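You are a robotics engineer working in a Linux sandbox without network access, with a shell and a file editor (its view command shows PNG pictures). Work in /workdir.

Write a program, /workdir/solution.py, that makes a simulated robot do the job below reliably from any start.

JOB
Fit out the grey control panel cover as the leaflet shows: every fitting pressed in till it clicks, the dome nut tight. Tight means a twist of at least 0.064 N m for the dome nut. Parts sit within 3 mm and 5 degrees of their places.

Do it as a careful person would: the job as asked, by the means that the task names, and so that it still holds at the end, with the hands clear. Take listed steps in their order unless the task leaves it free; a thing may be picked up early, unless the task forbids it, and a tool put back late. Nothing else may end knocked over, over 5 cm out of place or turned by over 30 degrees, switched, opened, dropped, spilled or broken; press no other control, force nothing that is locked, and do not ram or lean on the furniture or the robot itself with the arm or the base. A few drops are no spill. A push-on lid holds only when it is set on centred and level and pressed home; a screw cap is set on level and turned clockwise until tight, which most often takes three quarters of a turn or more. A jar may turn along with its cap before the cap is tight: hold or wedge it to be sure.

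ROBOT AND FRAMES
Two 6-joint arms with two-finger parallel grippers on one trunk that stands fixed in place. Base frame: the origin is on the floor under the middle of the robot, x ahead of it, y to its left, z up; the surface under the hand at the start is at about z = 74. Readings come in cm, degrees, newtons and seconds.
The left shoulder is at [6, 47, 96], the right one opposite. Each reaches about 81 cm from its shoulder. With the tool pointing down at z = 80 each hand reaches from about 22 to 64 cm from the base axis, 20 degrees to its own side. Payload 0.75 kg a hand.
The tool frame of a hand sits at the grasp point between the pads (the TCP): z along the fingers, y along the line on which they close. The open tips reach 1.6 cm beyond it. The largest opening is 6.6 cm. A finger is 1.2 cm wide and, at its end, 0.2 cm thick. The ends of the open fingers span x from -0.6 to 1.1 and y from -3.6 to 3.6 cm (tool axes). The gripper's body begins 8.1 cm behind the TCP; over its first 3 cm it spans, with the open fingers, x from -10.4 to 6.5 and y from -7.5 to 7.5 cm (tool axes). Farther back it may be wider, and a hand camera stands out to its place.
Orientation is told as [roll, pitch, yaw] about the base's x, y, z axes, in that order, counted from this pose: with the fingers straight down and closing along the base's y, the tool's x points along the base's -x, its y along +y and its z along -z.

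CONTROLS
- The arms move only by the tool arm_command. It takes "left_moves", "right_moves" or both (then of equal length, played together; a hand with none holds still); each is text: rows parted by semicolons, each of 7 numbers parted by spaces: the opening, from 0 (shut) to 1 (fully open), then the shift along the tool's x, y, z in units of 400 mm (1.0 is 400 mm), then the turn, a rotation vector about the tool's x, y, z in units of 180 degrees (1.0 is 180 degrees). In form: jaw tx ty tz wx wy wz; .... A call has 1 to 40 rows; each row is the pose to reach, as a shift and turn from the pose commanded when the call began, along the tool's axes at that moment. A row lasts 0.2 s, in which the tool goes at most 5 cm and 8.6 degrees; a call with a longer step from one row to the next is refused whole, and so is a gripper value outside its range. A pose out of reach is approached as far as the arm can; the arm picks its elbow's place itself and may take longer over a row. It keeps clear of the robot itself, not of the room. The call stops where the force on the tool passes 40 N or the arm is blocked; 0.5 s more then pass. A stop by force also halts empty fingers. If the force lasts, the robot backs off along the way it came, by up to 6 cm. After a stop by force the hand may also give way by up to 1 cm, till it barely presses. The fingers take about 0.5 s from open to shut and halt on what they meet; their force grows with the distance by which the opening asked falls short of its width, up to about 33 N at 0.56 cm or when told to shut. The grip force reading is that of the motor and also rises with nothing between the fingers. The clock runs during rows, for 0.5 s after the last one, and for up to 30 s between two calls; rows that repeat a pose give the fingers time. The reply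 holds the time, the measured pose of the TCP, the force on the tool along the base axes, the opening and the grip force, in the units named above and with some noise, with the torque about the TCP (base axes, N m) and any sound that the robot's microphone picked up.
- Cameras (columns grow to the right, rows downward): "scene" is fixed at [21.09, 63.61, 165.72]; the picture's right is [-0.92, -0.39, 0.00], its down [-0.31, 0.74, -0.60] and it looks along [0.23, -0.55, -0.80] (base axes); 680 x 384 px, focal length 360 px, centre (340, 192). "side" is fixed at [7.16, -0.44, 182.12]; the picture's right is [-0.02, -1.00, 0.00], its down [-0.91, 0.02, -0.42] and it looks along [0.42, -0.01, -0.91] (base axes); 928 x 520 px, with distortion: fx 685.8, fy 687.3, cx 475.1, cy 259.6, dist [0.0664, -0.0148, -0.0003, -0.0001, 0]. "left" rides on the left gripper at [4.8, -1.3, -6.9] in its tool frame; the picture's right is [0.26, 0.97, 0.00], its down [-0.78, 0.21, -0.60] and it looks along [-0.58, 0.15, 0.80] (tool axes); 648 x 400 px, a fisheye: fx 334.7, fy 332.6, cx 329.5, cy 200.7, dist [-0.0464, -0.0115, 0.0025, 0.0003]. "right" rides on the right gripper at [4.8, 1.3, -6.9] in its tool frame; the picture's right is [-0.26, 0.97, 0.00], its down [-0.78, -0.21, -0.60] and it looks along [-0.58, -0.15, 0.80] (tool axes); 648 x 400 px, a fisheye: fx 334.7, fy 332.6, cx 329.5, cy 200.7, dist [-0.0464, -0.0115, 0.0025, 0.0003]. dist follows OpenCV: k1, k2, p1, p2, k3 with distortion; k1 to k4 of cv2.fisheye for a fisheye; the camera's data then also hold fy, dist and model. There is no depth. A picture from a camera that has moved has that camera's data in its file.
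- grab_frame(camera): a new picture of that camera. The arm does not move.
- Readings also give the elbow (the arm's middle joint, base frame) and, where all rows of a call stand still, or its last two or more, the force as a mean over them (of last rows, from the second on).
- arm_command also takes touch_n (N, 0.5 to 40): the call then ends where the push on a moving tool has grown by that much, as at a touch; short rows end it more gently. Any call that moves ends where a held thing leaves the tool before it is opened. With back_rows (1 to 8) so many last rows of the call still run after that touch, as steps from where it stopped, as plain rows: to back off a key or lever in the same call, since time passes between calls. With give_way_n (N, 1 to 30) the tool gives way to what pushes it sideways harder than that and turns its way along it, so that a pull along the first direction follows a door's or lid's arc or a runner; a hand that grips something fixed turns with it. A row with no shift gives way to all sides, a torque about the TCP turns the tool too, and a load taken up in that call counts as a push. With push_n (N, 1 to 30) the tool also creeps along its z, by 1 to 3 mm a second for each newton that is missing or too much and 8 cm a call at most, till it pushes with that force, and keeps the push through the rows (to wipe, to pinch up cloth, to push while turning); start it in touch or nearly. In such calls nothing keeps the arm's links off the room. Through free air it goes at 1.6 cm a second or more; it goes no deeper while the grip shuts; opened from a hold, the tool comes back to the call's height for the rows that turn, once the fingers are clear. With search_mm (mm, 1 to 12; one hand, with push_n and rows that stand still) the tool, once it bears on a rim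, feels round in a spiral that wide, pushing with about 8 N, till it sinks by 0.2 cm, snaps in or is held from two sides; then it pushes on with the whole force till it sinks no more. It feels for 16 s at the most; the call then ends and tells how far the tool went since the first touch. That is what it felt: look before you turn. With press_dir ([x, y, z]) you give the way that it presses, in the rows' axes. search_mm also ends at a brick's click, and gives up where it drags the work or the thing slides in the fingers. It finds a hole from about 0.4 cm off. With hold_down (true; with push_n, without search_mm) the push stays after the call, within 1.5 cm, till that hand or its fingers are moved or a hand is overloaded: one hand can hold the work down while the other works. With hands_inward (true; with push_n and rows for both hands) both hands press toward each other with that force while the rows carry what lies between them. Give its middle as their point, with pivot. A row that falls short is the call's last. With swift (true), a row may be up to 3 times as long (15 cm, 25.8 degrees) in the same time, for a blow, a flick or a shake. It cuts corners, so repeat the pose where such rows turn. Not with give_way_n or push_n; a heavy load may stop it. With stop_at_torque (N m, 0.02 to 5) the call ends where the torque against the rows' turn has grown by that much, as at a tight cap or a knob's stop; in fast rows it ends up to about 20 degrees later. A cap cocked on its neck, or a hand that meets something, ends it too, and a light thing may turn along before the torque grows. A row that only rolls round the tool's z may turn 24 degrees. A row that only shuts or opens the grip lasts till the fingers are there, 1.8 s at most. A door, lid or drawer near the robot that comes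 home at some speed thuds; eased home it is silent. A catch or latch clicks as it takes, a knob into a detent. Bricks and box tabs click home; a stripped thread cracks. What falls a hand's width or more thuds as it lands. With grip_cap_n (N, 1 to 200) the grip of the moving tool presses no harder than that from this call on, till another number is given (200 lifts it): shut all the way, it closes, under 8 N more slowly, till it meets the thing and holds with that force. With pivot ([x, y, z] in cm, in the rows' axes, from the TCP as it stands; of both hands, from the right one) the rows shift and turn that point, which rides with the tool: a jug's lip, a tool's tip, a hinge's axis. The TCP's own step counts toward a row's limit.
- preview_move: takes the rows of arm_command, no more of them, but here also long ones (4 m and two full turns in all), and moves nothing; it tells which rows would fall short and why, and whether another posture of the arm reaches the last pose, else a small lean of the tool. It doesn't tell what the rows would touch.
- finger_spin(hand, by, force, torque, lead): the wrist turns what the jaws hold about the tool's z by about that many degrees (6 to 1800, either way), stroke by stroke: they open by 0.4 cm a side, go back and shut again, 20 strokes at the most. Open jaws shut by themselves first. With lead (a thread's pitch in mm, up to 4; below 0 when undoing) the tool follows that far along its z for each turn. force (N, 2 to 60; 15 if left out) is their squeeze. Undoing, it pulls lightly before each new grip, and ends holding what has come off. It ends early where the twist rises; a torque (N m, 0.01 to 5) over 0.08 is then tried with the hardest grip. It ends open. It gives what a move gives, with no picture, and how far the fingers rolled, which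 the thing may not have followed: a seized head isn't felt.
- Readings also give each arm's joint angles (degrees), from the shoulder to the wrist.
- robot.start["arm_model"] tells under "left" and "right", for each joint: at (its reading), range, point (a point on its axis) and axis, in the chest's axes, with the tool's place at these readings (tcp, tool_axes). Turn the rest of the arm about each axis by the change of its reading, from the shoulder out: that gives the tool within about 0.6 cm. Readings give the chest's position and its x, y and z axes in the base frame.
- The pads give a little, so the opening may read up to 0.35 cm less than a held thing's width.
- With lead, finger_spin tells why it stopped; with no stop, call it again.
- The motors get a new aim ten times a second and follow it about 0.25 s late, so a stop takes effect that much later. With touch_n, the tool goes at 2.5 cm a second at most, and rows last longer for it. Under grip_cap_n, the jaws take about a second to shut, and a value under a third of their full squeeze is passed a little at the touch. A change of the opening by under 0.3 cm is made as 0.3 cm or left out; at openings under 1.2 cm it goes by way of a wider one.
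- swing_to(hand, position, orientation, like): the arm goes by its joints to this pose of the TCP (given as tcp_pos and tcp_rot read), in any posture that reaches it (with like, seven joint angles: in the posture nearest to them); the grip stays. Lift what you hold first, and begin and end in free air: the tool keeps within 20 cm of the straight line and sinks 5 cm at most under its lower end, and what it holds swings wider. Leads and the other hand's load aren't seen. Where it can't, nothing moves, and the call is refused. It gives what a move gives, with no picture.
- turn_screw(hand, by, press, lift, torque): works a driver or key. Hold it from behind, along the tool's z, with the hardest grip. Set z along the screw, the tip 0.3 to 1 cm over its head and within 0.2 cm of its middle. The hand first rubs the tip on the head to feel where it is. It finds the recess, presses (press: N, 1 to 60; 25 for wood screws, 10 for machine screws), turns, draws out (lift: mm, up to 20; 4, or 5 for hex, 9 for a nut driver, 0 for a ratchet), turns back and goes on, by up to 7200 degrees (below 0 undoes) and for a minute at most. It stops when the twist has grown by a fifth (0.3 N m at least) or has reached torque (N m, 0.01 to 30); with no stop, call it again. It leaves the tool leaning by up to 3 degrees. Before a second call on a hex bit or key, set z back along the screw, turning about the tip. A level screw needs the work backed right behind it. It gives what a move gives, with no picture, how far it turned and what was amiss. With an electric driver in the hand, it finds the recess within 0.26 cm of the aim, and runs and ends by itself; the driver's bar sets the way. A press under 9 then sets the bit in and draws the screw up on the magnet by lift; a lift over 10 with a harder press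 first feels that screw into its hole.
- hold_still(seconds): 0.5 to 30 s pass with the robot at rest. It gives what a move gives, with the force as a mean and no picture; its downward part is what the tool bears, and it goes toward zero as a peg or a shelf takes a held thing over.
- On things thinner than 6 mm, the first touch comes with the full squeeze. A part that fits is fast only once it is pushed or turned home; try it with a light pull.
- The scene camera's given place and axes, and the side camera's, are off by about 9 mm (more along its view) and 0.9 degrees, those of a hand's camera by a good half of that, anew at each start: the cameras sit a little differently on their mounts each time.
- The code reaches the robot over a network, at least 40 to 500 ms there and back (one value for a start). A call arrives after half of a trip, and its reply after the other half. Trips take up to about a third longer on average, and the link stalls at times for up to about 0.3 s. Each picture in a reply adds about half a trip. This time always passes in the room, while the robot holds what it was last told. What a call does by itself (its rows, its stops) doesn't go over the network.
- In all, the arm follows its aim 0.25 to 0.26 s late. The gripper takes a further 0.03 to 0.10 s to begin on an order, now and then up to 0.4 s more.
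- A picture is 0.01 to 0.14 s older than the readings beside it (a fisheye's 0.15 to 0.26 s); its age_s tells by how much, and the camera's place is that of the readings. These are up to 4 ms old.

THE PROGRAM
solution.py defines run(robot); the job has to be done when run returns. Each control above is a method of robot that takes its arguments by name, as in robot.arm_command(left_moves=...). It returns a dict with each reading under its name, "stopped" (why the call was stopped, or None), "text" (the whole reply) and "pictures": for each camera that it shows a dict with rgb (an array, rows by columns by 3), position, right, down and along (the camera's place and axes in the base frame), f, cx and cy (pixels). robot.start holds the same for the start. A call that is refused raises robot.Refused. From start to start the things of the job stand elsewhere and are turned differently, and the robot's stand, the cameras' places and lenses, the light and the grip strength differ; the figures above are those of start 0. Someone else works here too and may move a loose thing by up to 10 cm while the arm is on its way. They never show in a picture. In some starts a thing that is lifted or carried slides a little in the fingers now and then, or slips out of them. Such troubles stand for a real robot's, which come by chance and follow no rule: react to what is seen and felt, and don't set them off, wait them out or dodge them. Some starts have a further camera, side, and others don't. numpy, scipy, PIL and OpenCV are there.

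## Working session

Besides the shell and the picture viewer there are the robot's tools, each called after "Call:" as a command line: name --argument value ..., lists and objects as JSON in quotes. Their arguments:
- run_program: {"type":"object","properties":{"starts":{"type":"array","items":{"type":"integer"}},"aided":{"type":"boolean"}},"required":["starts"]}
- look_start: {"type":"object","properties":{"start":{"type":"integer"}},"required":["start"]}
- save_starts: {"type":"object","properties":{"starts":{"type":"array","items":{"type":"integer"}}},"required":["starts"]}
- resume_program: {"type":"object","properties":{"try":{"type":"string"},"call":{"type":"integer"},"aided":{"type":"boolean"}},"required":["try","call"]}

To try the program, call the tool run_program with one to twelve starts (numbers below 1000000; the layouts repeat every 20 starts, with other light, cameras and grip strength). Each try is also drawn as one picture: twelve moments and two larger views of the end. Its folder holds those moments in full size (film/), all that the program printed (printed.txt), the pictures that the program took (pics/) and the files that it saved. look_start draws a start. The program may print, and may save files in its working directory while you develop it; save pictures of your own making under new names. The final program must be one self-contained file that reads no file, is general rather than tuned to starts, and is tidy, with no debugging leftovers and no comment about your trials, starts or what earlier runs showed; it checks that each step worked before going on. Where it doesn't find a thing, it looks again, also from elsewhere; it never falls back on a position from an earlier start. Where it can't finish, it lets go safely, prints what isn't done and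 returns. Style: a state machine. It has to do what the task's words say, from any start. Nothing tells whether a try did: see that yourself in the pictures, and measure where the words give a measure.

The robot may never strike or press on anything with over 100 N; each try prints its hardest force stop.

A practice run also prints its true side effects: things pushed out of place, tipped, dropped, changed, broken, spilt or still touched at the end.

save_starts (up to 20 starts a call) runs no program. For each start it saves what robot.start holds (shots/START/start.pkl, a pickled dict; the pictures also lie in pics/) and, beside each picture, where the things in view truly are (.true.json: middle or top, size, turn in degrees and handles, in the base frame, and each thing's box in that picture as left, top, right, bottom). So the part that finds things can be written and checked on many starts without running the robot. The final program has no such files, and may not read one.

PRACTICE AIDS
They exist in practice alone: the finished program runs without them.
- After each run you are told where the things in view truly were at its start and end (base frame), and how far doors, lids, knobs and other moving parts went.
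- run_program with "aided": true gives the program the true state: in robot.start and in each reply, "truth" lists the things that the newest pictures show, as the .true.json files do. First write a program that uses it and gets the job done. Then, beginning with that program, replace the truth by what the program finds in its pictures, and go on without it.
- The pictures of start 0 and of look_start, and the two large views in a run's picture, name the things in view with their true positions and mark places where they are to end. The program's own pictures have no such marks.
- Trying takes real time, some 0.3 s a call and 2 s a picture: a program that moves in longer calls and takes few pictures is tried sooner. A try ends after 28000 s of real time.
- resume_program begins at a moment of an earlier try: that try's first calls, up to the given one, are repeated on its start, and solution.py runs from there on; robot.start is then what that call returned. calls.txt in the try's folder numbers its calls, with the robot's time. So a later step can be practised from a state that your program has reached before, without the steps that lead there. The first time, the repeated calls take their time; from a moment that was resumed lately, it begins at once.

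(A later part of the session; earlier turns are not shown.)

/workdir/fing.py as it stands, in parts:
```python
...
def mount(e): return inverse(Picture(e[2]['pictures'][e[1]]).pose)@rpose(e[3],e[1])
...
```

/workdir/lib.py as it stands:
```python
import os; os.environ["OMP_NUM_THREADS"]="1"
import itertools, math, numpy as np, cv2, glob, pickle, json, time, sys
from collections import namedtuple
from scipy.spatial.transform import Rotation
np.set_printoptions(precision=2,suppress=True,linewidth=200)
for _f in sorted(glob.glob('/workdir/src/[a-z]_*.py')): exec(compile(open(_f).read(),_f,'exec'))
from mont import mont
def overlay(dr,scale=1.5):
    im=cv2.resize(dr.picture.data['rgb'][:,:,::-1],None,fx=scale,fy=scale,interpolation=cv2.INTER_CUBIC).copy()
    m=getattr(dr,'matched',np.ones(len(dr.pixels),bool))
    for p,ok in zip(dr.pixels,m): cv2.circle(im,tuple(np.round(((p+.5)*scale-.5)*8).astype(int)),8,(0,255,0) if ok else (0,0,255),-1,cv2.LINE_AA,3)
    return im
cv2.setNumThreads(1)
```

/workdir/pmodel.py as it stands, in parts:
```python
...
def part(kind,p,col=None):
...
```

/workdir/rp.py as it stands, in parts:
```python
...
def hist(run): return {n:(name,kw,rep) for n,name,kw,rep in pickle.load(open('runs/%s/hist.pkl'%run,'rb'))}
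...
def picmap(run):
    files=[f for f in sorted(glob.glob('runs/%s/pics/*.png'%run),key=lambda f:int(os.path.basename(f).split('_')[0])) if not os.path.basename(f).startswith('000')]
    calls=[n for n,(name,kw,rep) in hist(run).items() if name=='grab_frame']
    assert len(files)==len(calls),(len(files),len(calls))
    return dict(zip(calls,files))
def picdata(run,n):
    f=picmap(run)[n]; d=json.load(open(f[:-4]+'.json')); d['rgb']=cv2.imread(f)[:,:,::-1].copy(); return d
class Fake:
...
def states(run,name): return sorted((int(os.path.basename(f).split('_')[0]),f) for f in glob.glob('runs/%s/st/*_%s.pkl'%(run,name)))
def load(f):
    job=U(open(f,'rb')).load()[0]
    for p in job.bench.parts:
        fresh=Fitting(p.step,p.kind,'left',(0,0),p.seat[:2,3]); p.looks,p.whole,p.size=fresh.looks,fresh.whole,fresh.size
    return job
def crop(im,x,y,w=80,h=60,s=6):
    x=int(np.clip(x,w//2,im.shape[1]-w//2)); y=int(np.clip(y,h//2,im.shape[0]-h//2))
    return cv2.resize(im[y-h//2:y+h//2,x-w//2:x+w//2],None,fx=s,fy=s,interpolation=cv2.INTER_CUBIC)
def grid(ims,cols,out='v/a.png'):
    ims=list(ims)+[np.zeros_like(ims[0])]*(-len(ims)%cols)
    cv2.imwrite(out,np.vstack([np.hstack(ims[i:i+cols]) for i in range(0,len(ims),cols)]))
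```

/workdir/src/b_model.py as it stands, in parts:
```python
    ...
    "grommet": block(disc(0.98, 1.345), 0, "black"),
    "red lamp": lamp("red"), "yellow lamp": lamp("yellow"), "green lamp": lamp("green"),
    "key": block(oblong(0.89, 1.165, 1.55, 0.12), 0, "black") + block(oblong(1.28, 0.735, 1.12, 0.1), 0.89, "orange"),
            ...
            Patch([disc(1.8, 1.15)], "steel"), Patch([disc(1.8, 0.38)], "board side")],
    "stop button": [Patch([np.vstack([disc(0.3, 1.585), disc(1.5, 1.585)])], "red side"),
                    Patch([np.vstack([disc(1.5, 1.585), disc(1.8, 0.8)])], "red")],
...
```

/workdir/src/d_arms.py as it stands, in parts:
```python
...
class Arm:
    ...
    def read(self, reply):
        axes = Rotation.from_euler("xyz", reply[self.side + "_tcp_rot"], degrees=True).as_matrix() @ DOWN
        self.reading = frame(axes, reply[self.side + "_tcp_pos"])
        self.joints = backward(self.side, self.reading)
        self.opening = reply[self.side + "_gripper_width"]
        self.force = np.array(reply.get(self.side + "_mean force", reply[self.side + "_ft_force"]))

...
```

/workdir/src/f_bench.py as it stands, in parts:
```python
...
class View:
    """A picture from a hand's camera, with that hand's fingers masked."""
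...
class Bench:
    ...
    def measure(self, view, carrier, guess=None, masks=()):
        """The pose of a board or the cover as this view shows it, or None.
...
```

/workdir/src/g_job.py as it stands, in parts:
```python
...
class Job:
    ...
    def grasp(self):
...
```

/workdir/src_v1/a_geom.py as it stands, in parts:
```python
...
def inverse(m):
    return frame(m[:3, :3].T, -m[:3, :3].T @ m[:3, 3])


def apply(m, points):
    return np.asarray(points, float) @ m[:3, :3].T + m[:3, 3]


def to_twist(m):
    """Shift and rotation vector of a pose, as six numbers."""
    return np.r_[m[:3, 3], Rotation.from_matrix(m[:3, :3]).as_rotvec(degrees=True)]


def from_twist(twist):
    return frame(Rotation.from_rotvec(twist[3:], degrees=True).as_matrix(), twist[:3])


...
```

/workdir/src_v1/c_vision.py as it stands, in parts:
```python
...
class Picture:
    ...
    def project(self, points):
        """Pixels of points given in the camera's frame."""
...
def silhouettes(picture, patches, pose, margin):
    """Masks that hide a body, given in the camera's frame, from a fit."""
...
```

View /workdir/v/a.png

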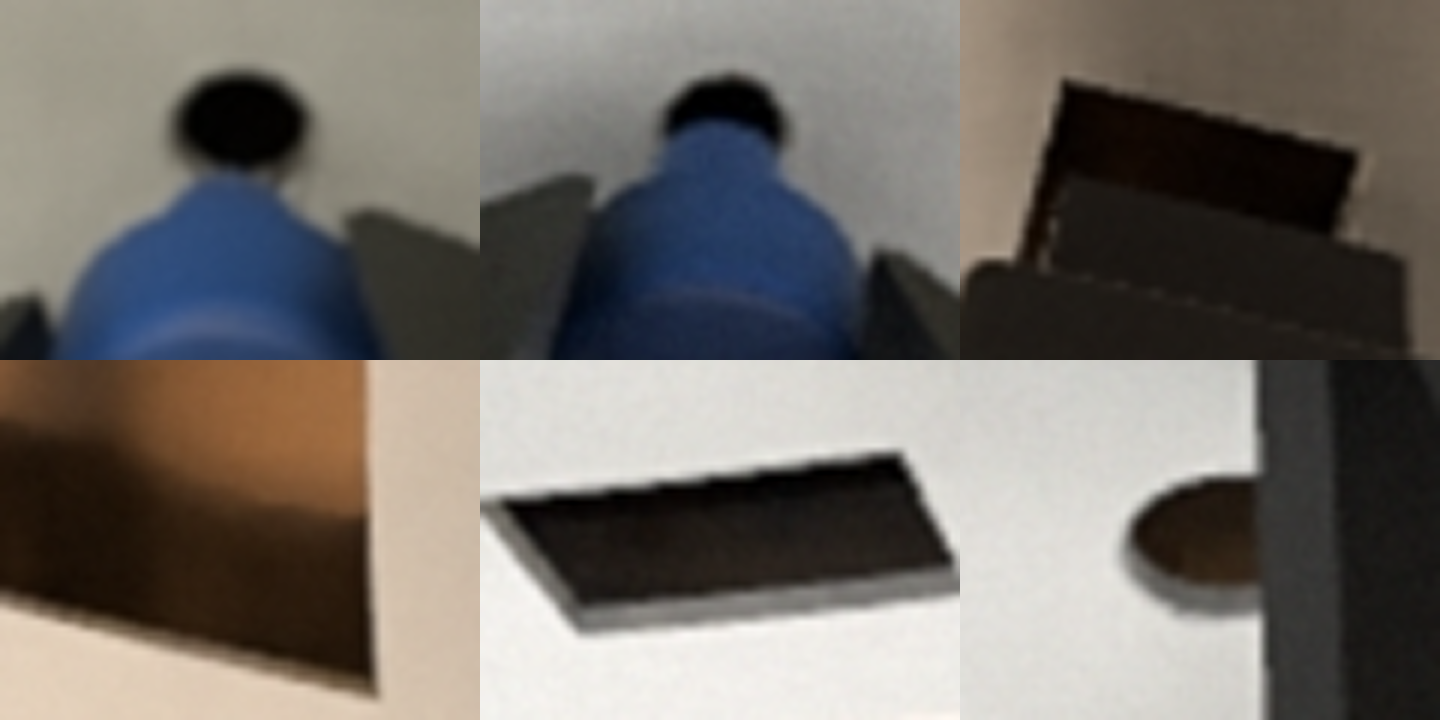

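```bash
cd /workdir; cat ba.py; cat pmodel.py | head -70; cat P.json | head -c 1500
```

```text
from pmodel import *
import pickle,sys,json
from mont import mont
from scipy.optimize import least_squares
np.set_printoptions(precision=2,suppress=True,linewidth=200)
def ba(views,build,P,keys,rounds=(8,6,4,3,2,2),masks=lambda v:crude_masks(v[0]),sig=0.3,posefree=True):
    pics=[Picture(v[2]) for v in views]; poses=[v[3].copy() for v in views]
    for reach in rounds:
        H=np.eye(len(keys))/sig**2*0.3; g=np.zeros(len(keys)); per=[]; stats=[]
        for k,v in enumerate(views):
            pic=pics[k]; eye=inverse(poses[k])[:3,3]; pat=build(v,P,eye)
            piv=frame(poses[k][:3,:3],(0,0,11))
            mo,sd,dr=fit(pic,[(pat,poses[k])],[0],piv,[.5,.5,.5,3,3,3],masks(v),reaches=(reach,reach) if posefree else ())
            poses[k]=mo@poses[k]; off,cl=dr.seek(reach)
            def pts(pat):
                out=np.zeros((len(dr.label),3))
                for l in np.unique(dr.label):
                    m=dr.label==l; s=dr.source[m]; sh=np.array(pat[l-1].shapes); n=s[:,0].astype(int)
                    out[m]=sh[n,s[:,1].astype(int)]*(1-s[:,3:])+sh[n,s[:,2].astype(int)]*s[:,3:]
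                return out
            base=pic.project(apply(poses[k],pts(pat))); Jp=np.zeros((len(off),len(keys)))
            for j,key in enumerate(keys):
                Q=dict(P); Q[key]+=1e-3
                Jp[:,j]=((pic.project(apply(poses[k],pts(build(v,Q,eye))))-base)*dr.normal).sum(1)*1e3
            Jt=pixel_jacobian(pic,dr.seen,dr.normal,piv)
            w=dr.trust*cl/(1+(off/(0.7+0.5*reach))**2)**2
            A=(Jt.T*w)@Jt+np.eye(6)*(1e-3 if posefree else 1e9); B=(Jt.T*w)@Jp; a=(Jt.T*w)@off
            H+=(Jp.T*w)@Jp-B.T@np.linalg.solve(A,B); g+=(Jp.T*w)@off-B.T@np.linalg.solve(A,a); per.append((A,B,a,piv)); stats.append(dr.matched.mean())
        d=np.linalg.solve(H,g)
        for j,key in enumerate(keys): P[key]+=d[j]
        for k,(A,B,a,piv) in enumerate(per): poses[k]=piv@from_twist(np.linalg.solve(A,a-B@d))@inverse(piv)@poses[k]
        print(reach,np.array(stats),flush=True)
    sd=np.sqrt(np.diag(np.linalg.inv(H)))
    print(' '.join('%s=%.3f%s'%(k,P[k],'?' if s>.03 else '') for k,s in zip(keys,sd)))
    drs=[fit(pics[k],[(build(v,P,inverse(poses[k])[:3,3]),poses[k])],[0],np.eye(4),[1]*6,masks(v),reaches=())[2] for k,v in enumerate(views)]
    return poses,drs
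def colours(drs):
    C={}
    for dr in drs:
        lab=dr.labels; er=(cv2.erode(lab.astype(np.float32),np.ones((5,5)))==cv2.dilate(lab.astype(np.float32),np.ones((5,5))))
        yy,xx=np.mgrid[:lab.shape[0],:lab.shape[1]]; er&=dr.picture.inside(np.stack([xx,yy],-1))
        for l in np.unique(lab[er]):
            if l>=0: C.setdefault(dr.patches[l].colour,[]).append(np.median(dr.picture.rgb[er&(lab==l)],0)/dr.picture.gain)
    return {k:tuple(int(x) for x in np.median(v,0)) for k,v in C.items()}
if __name__=='__main__':
    V=pickle.load(open('views0.pkl','rb')); P=dict(P0)
    vb=[v for v in V if v[1]!='cover']; vc=[v for v in V if v[1]=='cover']
    keys=[k for k in P if not k.startswith(('c_','h_'))]
    pb,db=ba(vb,lambda v,P,e:board(v[1],P,e),P,keys,rounds=(10,8,6,4,3,2))
    keys=[k for k in P if k.startswith(('c_','h_')) and k not in('h_mx','h_my')]
    pc,dc=ba(vc,lambda v,P,e:cover(P),P,keys,rounds=(6,4,3,2))
    json.dump(P,open('P.json','w')); print(colours(db+dc))
    pickle.dump([(v[0],v[1],v[2],p) for v,p in zip(vb+vc,pb+pc)],open('views1.pkl','wb'))
    d=db+dc
    mont([overlay(d[i],1.0) for i in (14,4,22,3,5,23,24,27,29)],'v/m1.png',3,1.0)
# parametric model for offline measuring
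import numpy as np, cv2, math
from scipy.spatial.transform import Rotation
exec(open('/workdir/src/a_geom.py').read())
class Patch:
    def __init__(s,shapes,colour,trust=1.0): s.shapes=shapes; s.colour=colour; s.trust=trust
COLOURS={'table':(95,120,88),'cover':(215,195,175),'skirt':(140,125,112),'board':(195,150,105),'board side':(110,80,50),'dark':(45,28,15),
 'blue':(70,105,170),'blue side':(45,72,125),'white':(245,228,210),'white side':(160,142,125),'black':(50,45,45),'black side':(35,30,28),
 'red':(200,45,40),'red side':(150,35,25),'yellow':(235,190,40),'yellow side':(175,130,15),'green':(50,135,55),'orange':(240,125,50),'orange side':(170,80,25),
 'grey':(105,98,95),'grey side':(75,68,65),'teal':(50,135,125),'teal side':(35,100,90),'glass':(45,55,50),'steel':(240,222,205),'steel side':(150,130,110),'finger':(35,32,28)}
exec(open('/workdir/src/c_vision.py').read())
def disc(z,r,n=28,ph=0):
    a=np.linspace(0,2*np.pi,n,endpoint=False)+ph; r=r*(1+(np.pi/n)**2/3 if n>8 else 1); return np.column_stack([r*np.cos(a),r*np.sin(a),np.full(n,z)])
def rect(z,a,b,c=0.0):
    if c==0: return np.array([[a,b,z],[-a,b,z],[-a,-b,z],[a,-b,z]],float)
    out=[]
    for k,(sx,sy) in enumerate(((1,1),(-1,1),(-1,-1),(1,-1))):
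        for t in np.linspace(0,np.pi/2,5 if c>0.5 else 3)+k*np.pi/2: out.append([sx*(a-c)+c*np.cos(t),sy*(b-c)+c*np.sin(t),z])
    return np.array(out)
def at(p,z): q=p.copy(); q[:,2]=z; return q
def block(top,z0,col,tr=1.0): return [Patch([np.vstack([top,at(top,z0)])],col+' side',0.6*tr),Patch([top],col,tr)]
def bore(top,z0,col='dark',tr=1.0): return [Patch([top,at(top,z0)],col,tr)]
P0=dict(rv_r=.8,rv_h=1.2,gm_r=1.35,gm_h=1.2,gm_i=.5,lp_r=.93,lp_h=1.2,lp_t=1.8,ky_a=1.2,ky_b=1.6,ky_h=1.2,kc_a=.75,kc_b=1.15,kc_h=1.5,
 gl_a=1.3,gl_h=1.1,gl_r=.78,gl_t=2.1,gl_i=.4,gr_a=2.0,gr_b=2.8,gr_h=1.2,gs_a=1.3,gs_b=2.1,gs_w=.15,bz_a=2.8,bz_b=4.5,bz_h=1.2,bi_a=1.65,bi_b=3.3,
 co_r=2.2,co_h=1.1,co_i=.9,st_r=1.65,st_z=.5,st_h=1.6,st_t=1.9,ds_a=2.1,ds_b=3.8,ds_h=1.0,dg_a=1.55,dg_b=3.25,nt_R=1.4,nt_h=1.5,nt_r=1.2,nt_t=2.1,nt_i=.37,nt_ph=0.0,
 L_x0=-20.3,L_x1=4.0,L_y0=-4.4,L_y1=16.5,R_x0=-20.3,R_x1=4.0,R_y0=-16.5,R_y1=4.4,b_c=1.0,nut_x=-15.0,nut_y=12.3,stop_x=-15.5,stop_y=-11.9,disp_x=0.0,disp_y=-10.7,
 c_a=10.5,c_b=17.5,c_c=2.0,c_t=.3,h_rx=7.9,h_ry=15.0,h_rr=.45,h_gx=5.44,h_gy=9.6,h_ga=1.6,h_gb=2.4,h_dx=5.44,h_da=2.17,h_db=3.95,h_mx=0.0,h_my=13.6,h_mr=.95,h_lx=-.6,h_ly=4.55,h_lr=.75,
 h_nx=-5.25,h_ny=9.05,h_na=.9,h_kx=-6.25,h_ky=2.6,h_ka=.85,h_kb=1.25,h_cx=-5.25,h_cy=-9.1,h_cr=1.35)
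def dome(r,z0,h,t):
    return np.vstack([disc(z0,r)]+[disc(h+(t-h)*np.sin(a),r*np.cos(a)) for a in np.radians([0,20,40,60,78])])
def part(kind,p,col=None):
    g=lambda *k:[p[x] for x in k]
    if kind=='rivet': return block(disc(p['rv_h'],p['rv_r']),0,'blue')
    if kind=='grommet': return block(disc(p['gm_h'],p['gm_r']),0,'black')
    if kind=='lamp': return [Patch([dome(p['lp_r'],0.3,p['lp_h'],p['lp_t'])],col)]
    if kind=='key': return block(rect(*g('ky_h','ky_a','ky_b'),.12),0,'black')+block(rect(*g('kc_h','kc_a','kc_b'),.1),p['ky_h'],'orange')
    if kind=='gland': return block(rect(*g('gl_h','gl_a','gl_a'),.15),0,'grey')+block(disc(*g('gl_t','gl_r')),p['gl_h'],'grey',.5)+[Patch([disc(*g('gl_t','gl_i'))],'black side',.3)]
    if kind=='grille': return block(rect(*g('gr_h','gr_a','gr_b'),.1),0,'white')+[Patch([rect(p['gr_h'],p['gs_w'],p['gs_b'])+(k*(p['gs_a']-p['gs_w'])/2,0,0)],'black side',.5) for k in (-2,-1,0,1,2)]
    if kind=='bezel': return block(rect(*g('bz_h','bz_a','bz_b'),.3),0,'black')+bore(rect(*g('bz_h','bi_a','bi_b')),-.8,'board side')
    if kind=='collar': return block(disc(*g('co_h','co_r')),0,'yellow')+[Patch([disc(*g('co_h','co_i'))],'yellow side')]+bore(disc(*g('co_h','co_i')),-.6)
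    if kind=='stop': return [Patch([np.vstack([disc(p['st_z'],p['st_r']),disc(p['st_h'],p['st_r'])])],'red side'),Patch([np.vstack([disc(p['st_h'],p['st_r']),disc(p['st_h']+.75*(p['st_t']-p['st_h']),.5*p['st_r'])])],'red')]
    if kind=='display': return block(rect(*g('ds_h','ds_a','ds_b'),.15),0,'teal')+[Patch([rect(*g('ds_h','dg_a','dg_b'))],'glass')]
    if kind=='nut': return [Patch([np.vstack([disc(0,p['nt_R'],6,p['nt_ph']),disc(p['nt_h'],p['nt_R'],6,p['nt_ph']),disc(p['nt_t'],p['nt_r'])])],'steel side',.5),Patch([disc(*g('nt_t','nt_r'))],'steel'),Patch([disc(*g('nt_t','nt_i'))],'board side')]
def moved(patches,x,y): return [Patch([s+(x,y,0) for s in q.shapes],q.colour,q.trust) for q in patches]
def board(side,p,eye=None):
    s=side[0].upper(); x0,x1,y0,y1=[p[s+k] for k in ('_x0','_x1','_y0','_y1')]
    out=moved(block(rect(0,(x1-x0)/2,(y1-y0)/2,p['b_c']),-2,'board',.5),(x0+x1)/2,(y0+y1)/2)
    if side=='left': L=[('grille',0,0),('bezel',0,10.5),('lamp',-7,-1.5,'yellow'),('lamp',-7,4,'green'),('grommet',-7,11),('key',-12.3,-.5),('gland',-12.7,6),('rivet',-17.3,-1),('rivet',-17.5,4),('nut',p['nut_x'],p['nut_y'])]
    else: L=[('grille',0,0),('display',p['disp_x'],p['disp_y']),('lamp',-7,1.5,'red'),('grommet',-7,-4.5),('collar',-8,-12.2),('key',-12.3,.5),('stop',p['stop_x'],p['stop_y']),('rivet',-17.3,1),('rivet',-17.3,-4)]
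    if eye is not None: L.sort(key=lambda e:-round(np.hypot(*(np.array({'nut':(-15,12.3),'stop':(-15.5,-11.9),'display':(0,-10.7)}.get(e[0],e[1:3]))-eye[:2])),3))
    for e in L: out+=moved(part(e[0],p,*e[3:]),e[1],e[2])
    return out
def cover(p):
    out=[Patch([rect(0,p['c_a'],p['c_b'],p['c_c'])],'cover',.2)]; t=-p['c_t']
    def h(top,x,y): out.extend(moved(bore(top,t),x,y))
    for s in (1,-1):
        for sx in (1,-1): h(disc(0,p['h_rr']),sx*p['h_rx'],s*p['h_ry'])
        h(rect(0,p['h_ga'],p['h_gb']),p['h_gx'],s*p['h_gy']); h(disc(0,p['h_mr']),p['h_mx'],s*p['h_my']); h(disc(0,p['h_lr']),p['h_lx'],s*p['h_ly']); h(rect(0,p['h_ka'],p['h_kb']),p['h_kx'],s*p['h_ky'])
    h(disc(0,p['h_lr']),p['h_lx'],0); h(rect(0,p['h_da'],p['h_db']),p['h_dx'],0); h(rect(0,p['h_na'],p['h_na']),p['h_nx'],p['h_ny']); h(disc(0,p['h_cr']),p['h_cx'],p['h_cy'])
    return out
FM={'left':[[(212,116),(212,152),(105,400),(0,400),(0,174),(100,138)],[(433,168),(418,198),(440,400),(648,400),(648,310),(580,286)]]}
FM['right']=[[(657-x,y) for x,y in poly] for poly in FM['left']]
def crude_masks(h): return [(np.array(p,float),8) for p in FM[h]]
def overlay(dr,scale=1.5):
    im=cv2.resize(dr.picture.data['rgb'][:,:,::-1],None,fx=scale,fy=scale,interpolation=cv2.INTER_CUBIC).copy()
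    m=getattr(dr,'matched',np.ones(len(dr.pixels),bool))
    for p,ok in zip(dr.pixels,m): cv2.circle(im,tuple(np.round(((p+.5)*scale-.5)*8).astype(int)),8,(0,255,0) if ok else (0,0,255),-1,cv2.LINE_AA,3)
    return im
{"rv_r": 0.7726530633845107, "rv_h": 0.9461130208388108, "gm_r": 1.344515737261279, "gm_h": 0.9768219219437357, "gm_i": 0.5, "lp_r": 0.9346912364641328, "lp_h": 0.885039994722276, "lp_t": 1.6608151446626351, "ky_a": 1.164043088989407, "ky_b": 1.5505328401152647, "ky_h": 0.8894063687922127, "kc_a": 0.7342785298062728, "kc_b": 1.1198222798040671, "kc_h": 1.2767985503853951, "gl_a": 1.270703236998675, "gl_h": 0.9200298728101521, "gl_r": 0.7994113283324901, "gl_t": 1.821657835517188, "gl_i": 0.3650884606527032, "gr_a": 1.999515979802686, "gr_b": 2.768455903578756, "gr_h": 0.9325719383232062, "gs_a": 1.3336213570074482, "gs_b": 2.1815074199519873, "gs_w": 0.14022222489158637, "bz_a": 2.7762964609502956, "bz_b": 4.479974740913097, "bz_h": 0.9549157610838896, "bi_a": 1.5919049712334858, "bi_b": 3.191537570595216, "co_r": 2.1858083610641112, "co_h": 0.8760002989525318, "co_i": 0.9226997152758497, "st_r": 1.5865781730513429, "st_z": 0.3035811523324197, "st_h": 1.4993300924978805, "st_t": 1.9, "ds_a": 2.0754154300646586, "ds_b": 3.749255798666478, "ds_h": 0.899510015769991, "dg_a": 1.485260782182984, "dg_b": 3.208457482099145, "nt_R": 1.370203805176763, "nt_h": 0.6690406467370448, "nt_r": 1.1514229702820553, "nt_t": 1.8004222998395862, "nt_i": 0.3806233204735573, "nt_ph": 0.005787474365458132, "L_x0": -19.687241259364683, "L_x1": 4.636003302786519, "L_y0": -4.446561975240855, "L_y1": 16.46708276287002, "R_x0": -19.685694699253563, "R_x1": 4.616357788922791, "R_y0": -16.46715754978781, 
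```

```bash
cd /workdir; python - <<'EOF'
from rp import *
best={}
for r in (0,3,7,17):
    run='016_start%d'%r
    for n,f in states(run,'aim'):
        job=load(f); k=job.part.kind; lean=job.plan.grasp.lean
        if hist(run)[n+1][0]!='grab_frame': continue
        if k not in best or lean<best[k][0]: best[k]=(lean,run,n+1,job)
ims=[]
for k,(lean,run,n,job) in best.items():
    if k in('yellow lamp','red lamp'): continue
    pic=Picture(picdata(run,n)); c=pic.project(apply(job.arm.mount@job.part.pose,(0,0,0)))
    s=2 if k in('bezel','window','grille') else 3 if k in ('collar','stop button') else 4 if k!='rivet' else 6
    im=crop(pic.data['rgb'][:,:,::-1],c[0],c[1],480//s,432//s,s); im=(255*(im/255.)**.7).astype(np.uint8); cv2.putText(im,'%s %d'%(k,lean),(5,20),0,.7,(0,255,255),2); ims.append(cv2.resize(im,(400,360),interpolation=cv2.INTER_AREA))
grid(ims,4)
EOF
python - <<'EOF'
import json
for t in json.load(open('/workdir/shots/0/pics/000_side.true.json' if __import__('os').path.exists('/workdir/shots/0/pics/000_side.true.json') else __import__('glob').glob('/workdir/shots/0/**/*side*.true.json',recursive=True)[0])):
    print(t if isinstance(t,str) else (t['name'],t.get('size')),end=' ')
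EOF
```

```text
time_s things 
```

View /workdir/v/a.png

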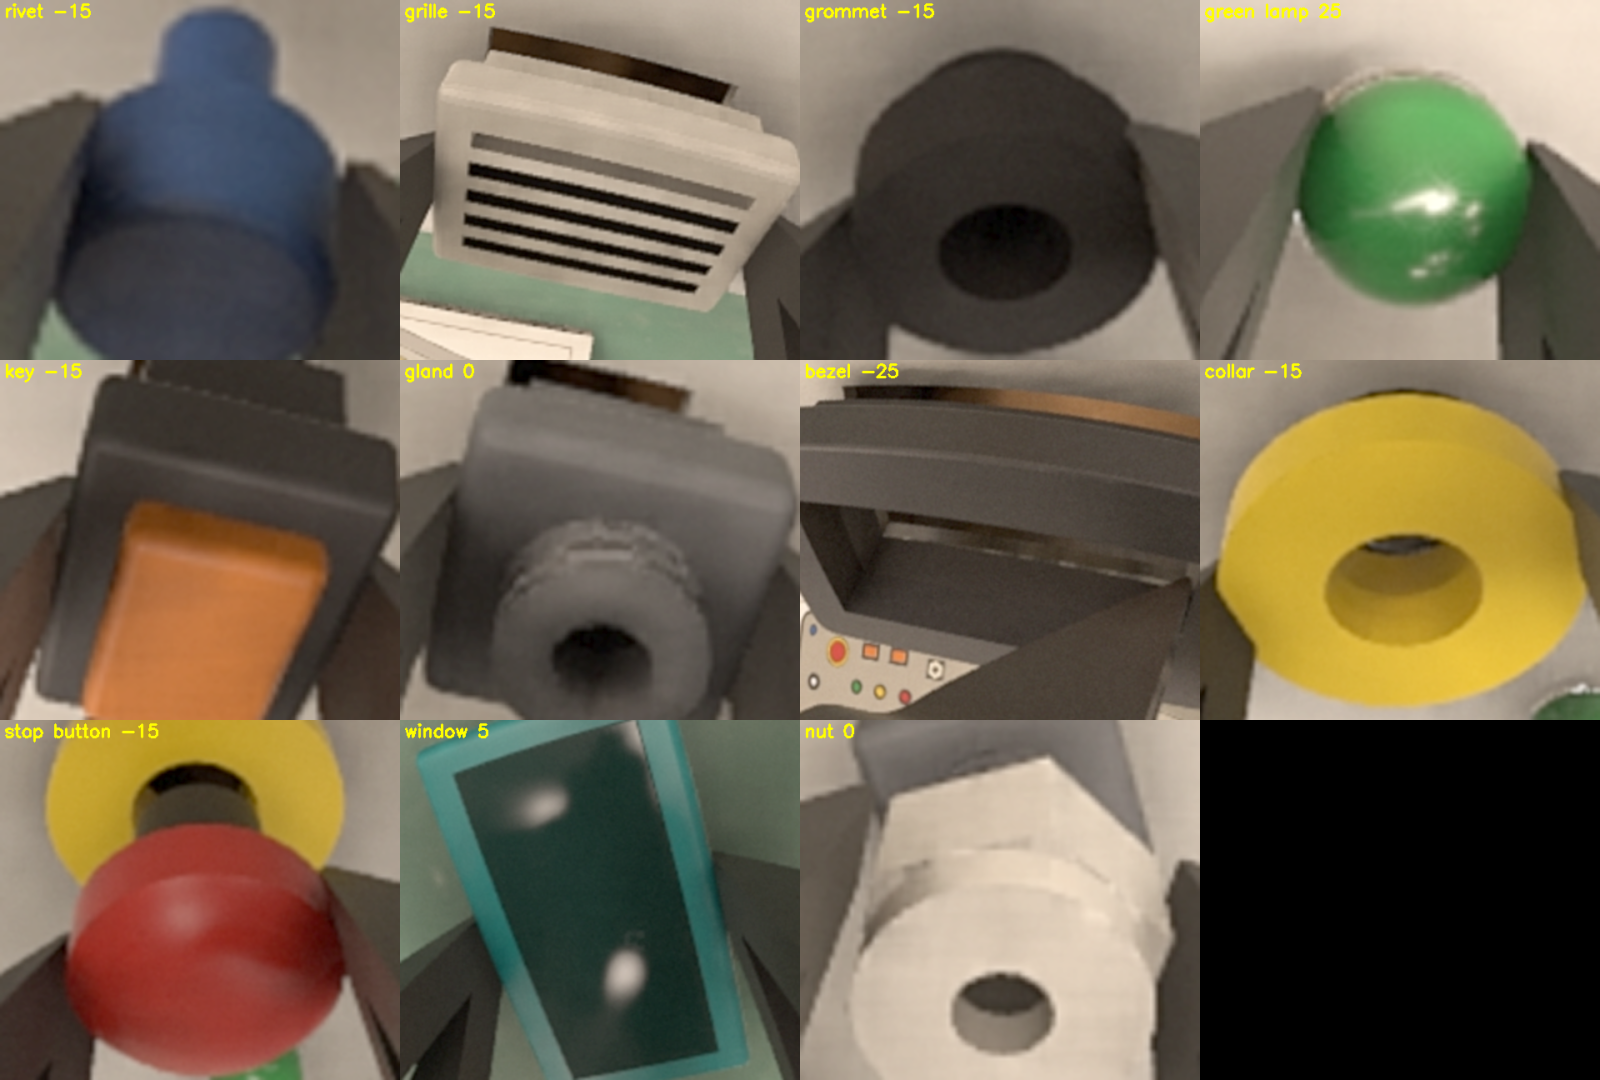

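```bash
cd /workdir; cat > collect.py <<'EOF'
# collects views: (run, n, what, job)
from rp import *
import re
def views(run):
    st=sorted((int(os.path.basename(f).split('_')[0]),os.path.getmtime(f),f) for f in glob.glob('runs/%s/st/*.pkl'%run))
    lines=open('runs/%s/dev.txt'%run).read().split('\n'); state=None
    for i,l in enumerate(lines):
        if l.strip().startswith('== '): state=l.split()[1]
        if l.startswith('#') and 'grab_frame' in l and state in('approach','aim','release'):
            n=int(l.split()[0][1:]); nxt=lines[i+1].split()
            f=[f for m,_,f in st if m<n and f.endswith(state+'.pkl')][-1]
            job=load(f); job.arm.read(hist(run)[n][2])
            if state=='release': job.part.carrier,job.part.pose='cover',job.part.seat
            yield n,state,nxt[0] if nxt[0] in('left','right','cover') else None,job
if __name__=='__main__':
    out=[]
    for run in sys.argv[2:]:
        for n,state,carrier,job in views(run):
            b=job.bench; view=View(Fake(run,n),job.arm); part=job.part
            held=state=='aim'
            if carrier:
                masks=silhouettes(view.picture,part.whole,job.arm.mount@part.pose,10) if held else []
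                pose=b.measure(view,carrier,masks=masks)
                if pose is not None:
                    out.append(dict(run=run,n=n,what=carrier,pose=inverse(view.camera)@pose,masks=list(view.masks)+masks,parts=[(p.kind,p.pose) for p in b.on(carrier)],score=view.drawing.score,state=state))
            if held: out.append(dict(run=run,n=n,what='held',pose=job.arm.mount@part.pose,masks=list(view.masks),kind=part.kind,mount=job.arm.mount,lean=job.plan.grasp.lean,first=not job.misses))
        print(run,len(out),flush=True)
    pickle.dump(out,open(sys.argv[1],'wb'))
EOF
(python collect.py va.pkl 016_start0 016_start1 016_start2 & python collect.py vb.pkl 016_start3 016_start7 016_start10 016_start17; wait); python - <<'EOF'
from rp import *
V=pickle.load(open('va.pkl','rb'))+pickle.load(open('vb.pkl','rb'))
ims=[]
for k in ('yellow lamp','red lamp','window','stop button'):
  for v in sorted([v for v in V if v.get('kind')==k],key=lambda v:v['lean'])[:2]:
    pic=Picture(picdata(v['run'],v['n'])); c=pic.project(apply(v['pose'],(0,0,0))); s=2 if k=='window' else 4
    im=crop(pic.data['rgb'][:,:,::-1],c[0],c[1],480//s,432//s,s); im=(255*(im/255.)**.7).astype(np.uint8); cv2.putText(im,'%s %d'%(k,v['lean']),(5,20),0,.7,(0,255,255),2); ims.append(cv2.resize(im,(330,300),interpolation=cv2.INTER_AREA))
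grid(ims,4)
t=json.load(open(glob.glob('/workdir/shots/0/**/*side*.true.json',recursive=True)[0]))['things']
print({x['name']:x.get('size') for x in t})
EOF
```

```text
Traceback (most recent call last):
  File "/workdir/collect.py", line 18, in <module>
    for n,state,carrier,job in views(run):
                               ~~~~~^^^^^
  File "/workdir/collect.py", line 12, in views
    job=load(f); job.arm.read(hist(run)[n][2])
                 ~~~~~~~~~~~~^^^^^^^^^^^^^^^^^
  File "/workdir/src/d_arms.py", line 86, in read
    axes = Rotation.from_euler("xyz", reply[self.side + "_tcp_rot"], degrees=True).as_matrix() @ DOWN
                                      ~~~~~^^^^^^^^^^^^^^^^^^^^^^^^
KeyError: 'left_tcp_rot'
Traceback (most recent call last):
  File "/workdir/collect.py", line 18, in <module>
    for n,state,carrier,job in views(run):
                               ~~~~~^^^^^
  File "/workdir/collect.py", line 12, in views
    job=load(f); job.arm.read(hist(run)[n][2])
                 ~~~~~~~~~~~~^^^^^^^^^^^^^^^^^
  File "/workdir/src/d_arms.py", line 86, in read
    axes = Rotation.from_euler("xyz", reply[self.side + "_tcp_rot"], degrees=True).as_matrix() @ DOWN
                                      ~~~~~^^^^^^^^^^^^^^^^^^^^^^^^
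KeyError: 'left_tcp_rot'
Traceback (most recent call last):
  File "<stdin>", line 2, in <module>
FileNotFoundError: [Errno 2] No such file or directory: 'va.pkl'
```

View /workdir/v/a.png

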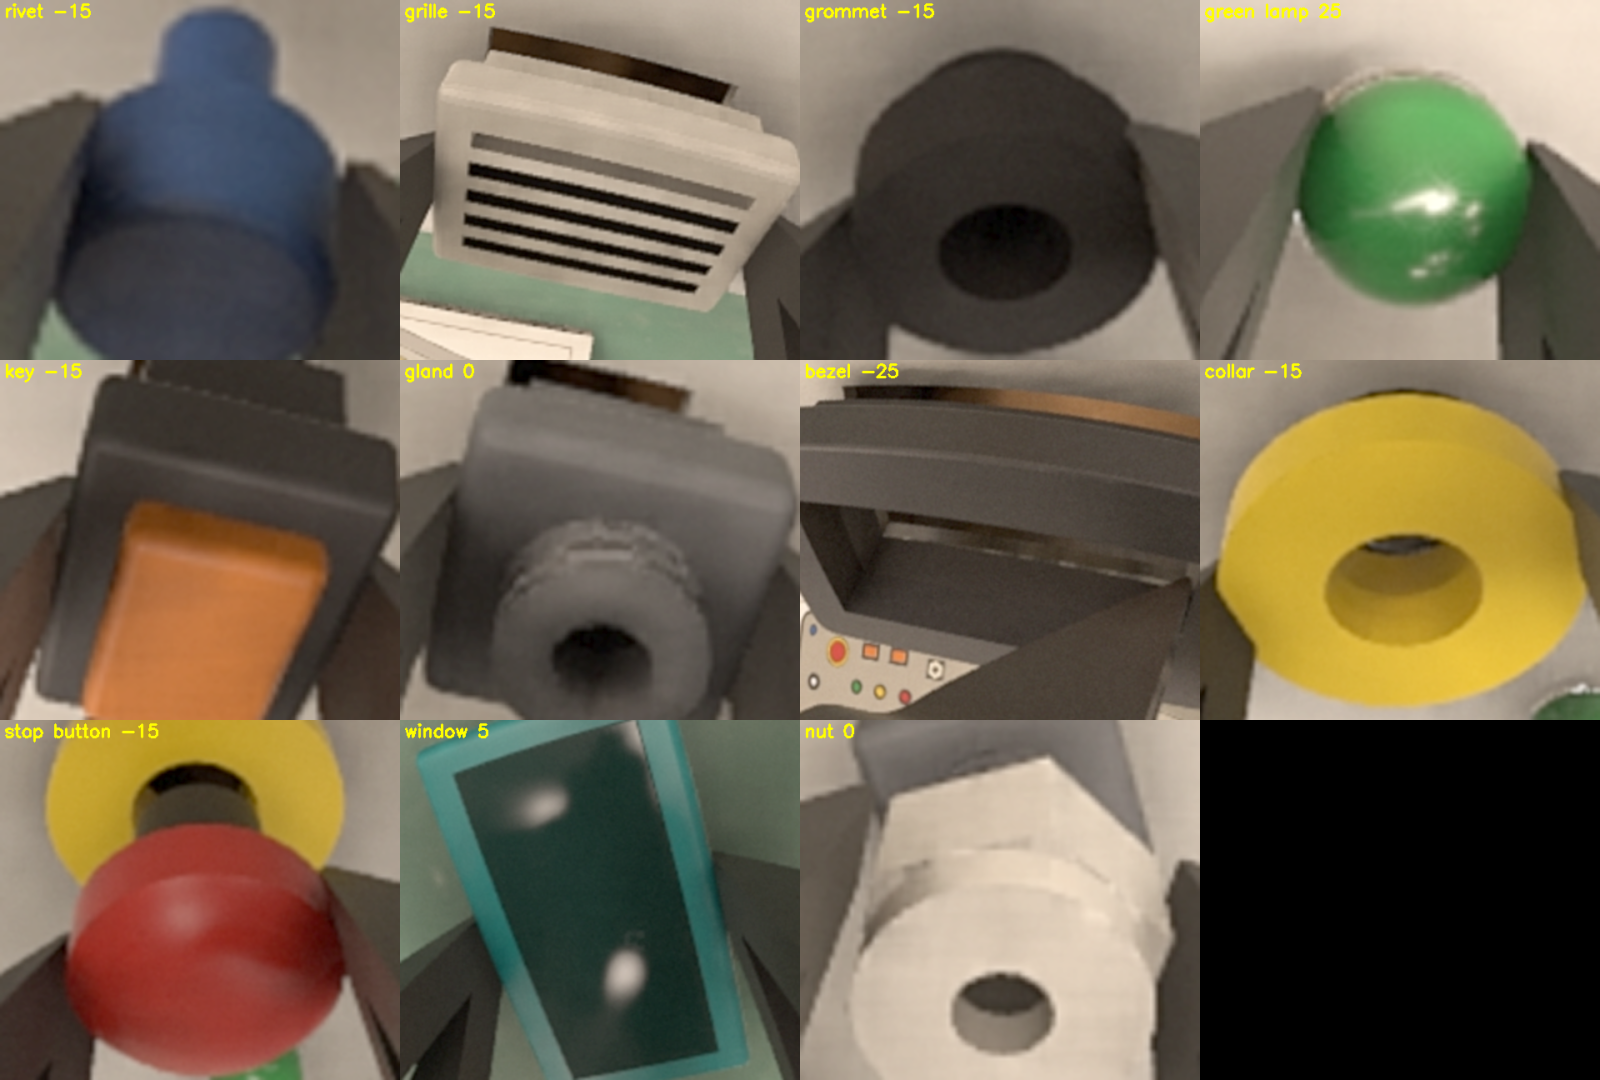

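```bash
cd /workdir; sed -i "s/job=load(f); job.arm.read(hist(run)\[n\]\[2\])/job=load(f); job.arm.read(next(hist(run)[m][2] for m in range(n,0,-1) if hist(run)[m][0]!='grab_frame'))/" collect.py
(python collect.py va.pkl 016_start0 016_start1 016_start2 & python collect.py vb.pkl 016_start3 016_start7 016_start10 016_start17; wait); python - <<'EOF'
from rp import *
from collect import views
D=[]
for n,state,c,job in views('016_start3'):
    if job.arm.side=='left': D.append(to_twist(inverse(job.arm.reading)@Picture(picdata('016_start3',n)).pose))
D=np.array(D); D-=np.median(D,0); print(np.abs(D).max(0),D.std(0))
V=pickle.load(open('va.pkl','rb'))+pickle.load(open('vb.pkl','rb'))
ims=[]
for k in ('yellow lamp','red lamp','window','stop button'):
  for v in sorted([v for v in V if v.get('kind')==k],key=lambda v:v['lean'])[:2]:
    pic=Picture(picdata(v['run'],v['n'])); c=pic.project(apply(v['pose'],(0,0,0))); s=2 if k=='window' else 4
    im=crop(pic.data['rgb'][:,:,::-1],c[0],c[1],480//s,432//s,s); im=(255*(im/255.)**.7).astype(np.uint8); cv2.putText(im,'%s %d'%(k,v['lean']),(5,20),0,.7,(0,255,255),2); ims.append(cv2.resize(im,(330,300),interpolation=cv2.INTER_AREA))
grid(ims,4,'v/b.png')
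t=json.load(open(glob.glob('/workdir/shots/0/**/*side*.true.json',recursive=True)[0]))['things']
print({x['name']:x.get('size') for x in t})
EOF
```

```text
016_start0 89
016_start3 78
016_start1 159
016_start7 155
016_start2 228
016_start10 224
016_start17 291
[0.11 0.08 0.04 0.14 0.11 0.07] [0.03 0.03 0.02 0.06 0.04 0.04]
{'stop collar': [4.4, 4.4, 1.7], 'display bezel': [9.0, 5.6, 2.0], 'vent grille': [5.6, 4.0, 2.0], 'lamp lens': [2.1, 2.1, 2.8], 'push key': [3.2, 2.4, 2.7], 'rubber grommet': [2.7, 2.7, 1.9], 'cable gland': [2.6, 2.6, 3.1], 'push rivet': [1.6, 1.6, 2.3]}
```

View /workdir/v/b.png

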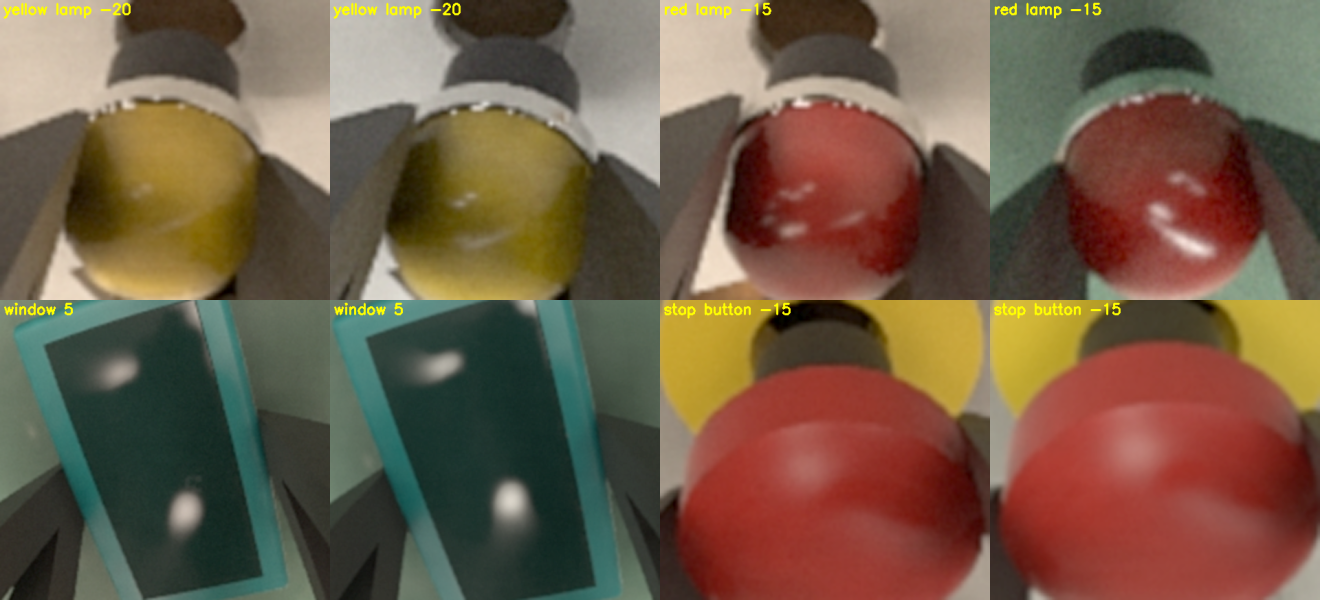

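```bash
cd /workdir; python - <<'EOF'
from rp import *
from collect import views
for run in ('016_start3','016_start0'):
  for side in ('left','right'):
    D=[]
    for n,state,c,job in views(run):
        if job.arm.side==side:
            d=picdata(run,n); D.append((n,state,d['age_s'],job.arm.reading,Picture(d).pose))
    M=from_twist(np.median([to_twist(inverse(r)@p) for _,_,_,r,p in D],0))
    E=[(n,s,a,apply(p@inverse(M),FINGERTIP)-apply(r,FINGERTIP)) for n,s,a,r,p in D]
    print(run,side,np.array([e[3] for e in E]).std(0),np.array([e[3] for e in E]).mean(0))
    for e in sorted(E,key=lambda e:-np.linalg.norm(e[3]))[:4]: print('   ',e)
EOF
```

```text
016_start3 left [0.04 0.02 0.02] [-0.03 -0.02 -0.01]
    (131, 'approach', 0.224, array([-0.1 , -0.06, -0.02]))
    (135, 'aim', 0.22, array([-0.11, -0.02, -0.04]))
    (174, 'approach', 0.198, array([-0.09, -0.06, -0.04]))
    (368, 'aim', 0.197, array([-0.1 ,  0.02, -0.01]))
016_start3 right [0.02 0.02 0.01] [ 0.   -0.02 -0.01]
    (327, 'aim', 0.197, array([-0.01, -0.07, -0.01]))
    (263, 'approach', 0.214, array([-0.02, -0.05, -0.02]))
    (252, 'aim', 0.2, array([ 0.03, -0.04, -0.02]))
    (89, 'approach', 0.217, array([-0.04, -0.01, -0.02]))
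016_start0 left [0.03 0.03 0.02] [0.03 0.   0.  ]
    (164, 'approach', 0.179, array([0.08, 0.06, 0.02]))
    (179, 'release', 0.177, array([ 0.09, -0.01,  0.04]))
    (405, 'release', 0.184, array([ 0.09, -0.02,  0.04]))
    (170, 'aim', 0.178, array([ 0.09,  0.02, -0.  ]))
016_start0 right [0.03 0.03 0.03] [-0.02  0.03 -0.01]
    (93, 'release', 0.256, array([-0.04,  0.1 , -0.01]))
    (85, 'aim', 0.229, array([-0.04,  0.1 , -0.  ]))
    (79, 'approach', 0.251, array([-0.09,  0.05, -0.02]))
    (101, 'aim', 0.244, array([-0.01,  0.03, -0.09]))
```

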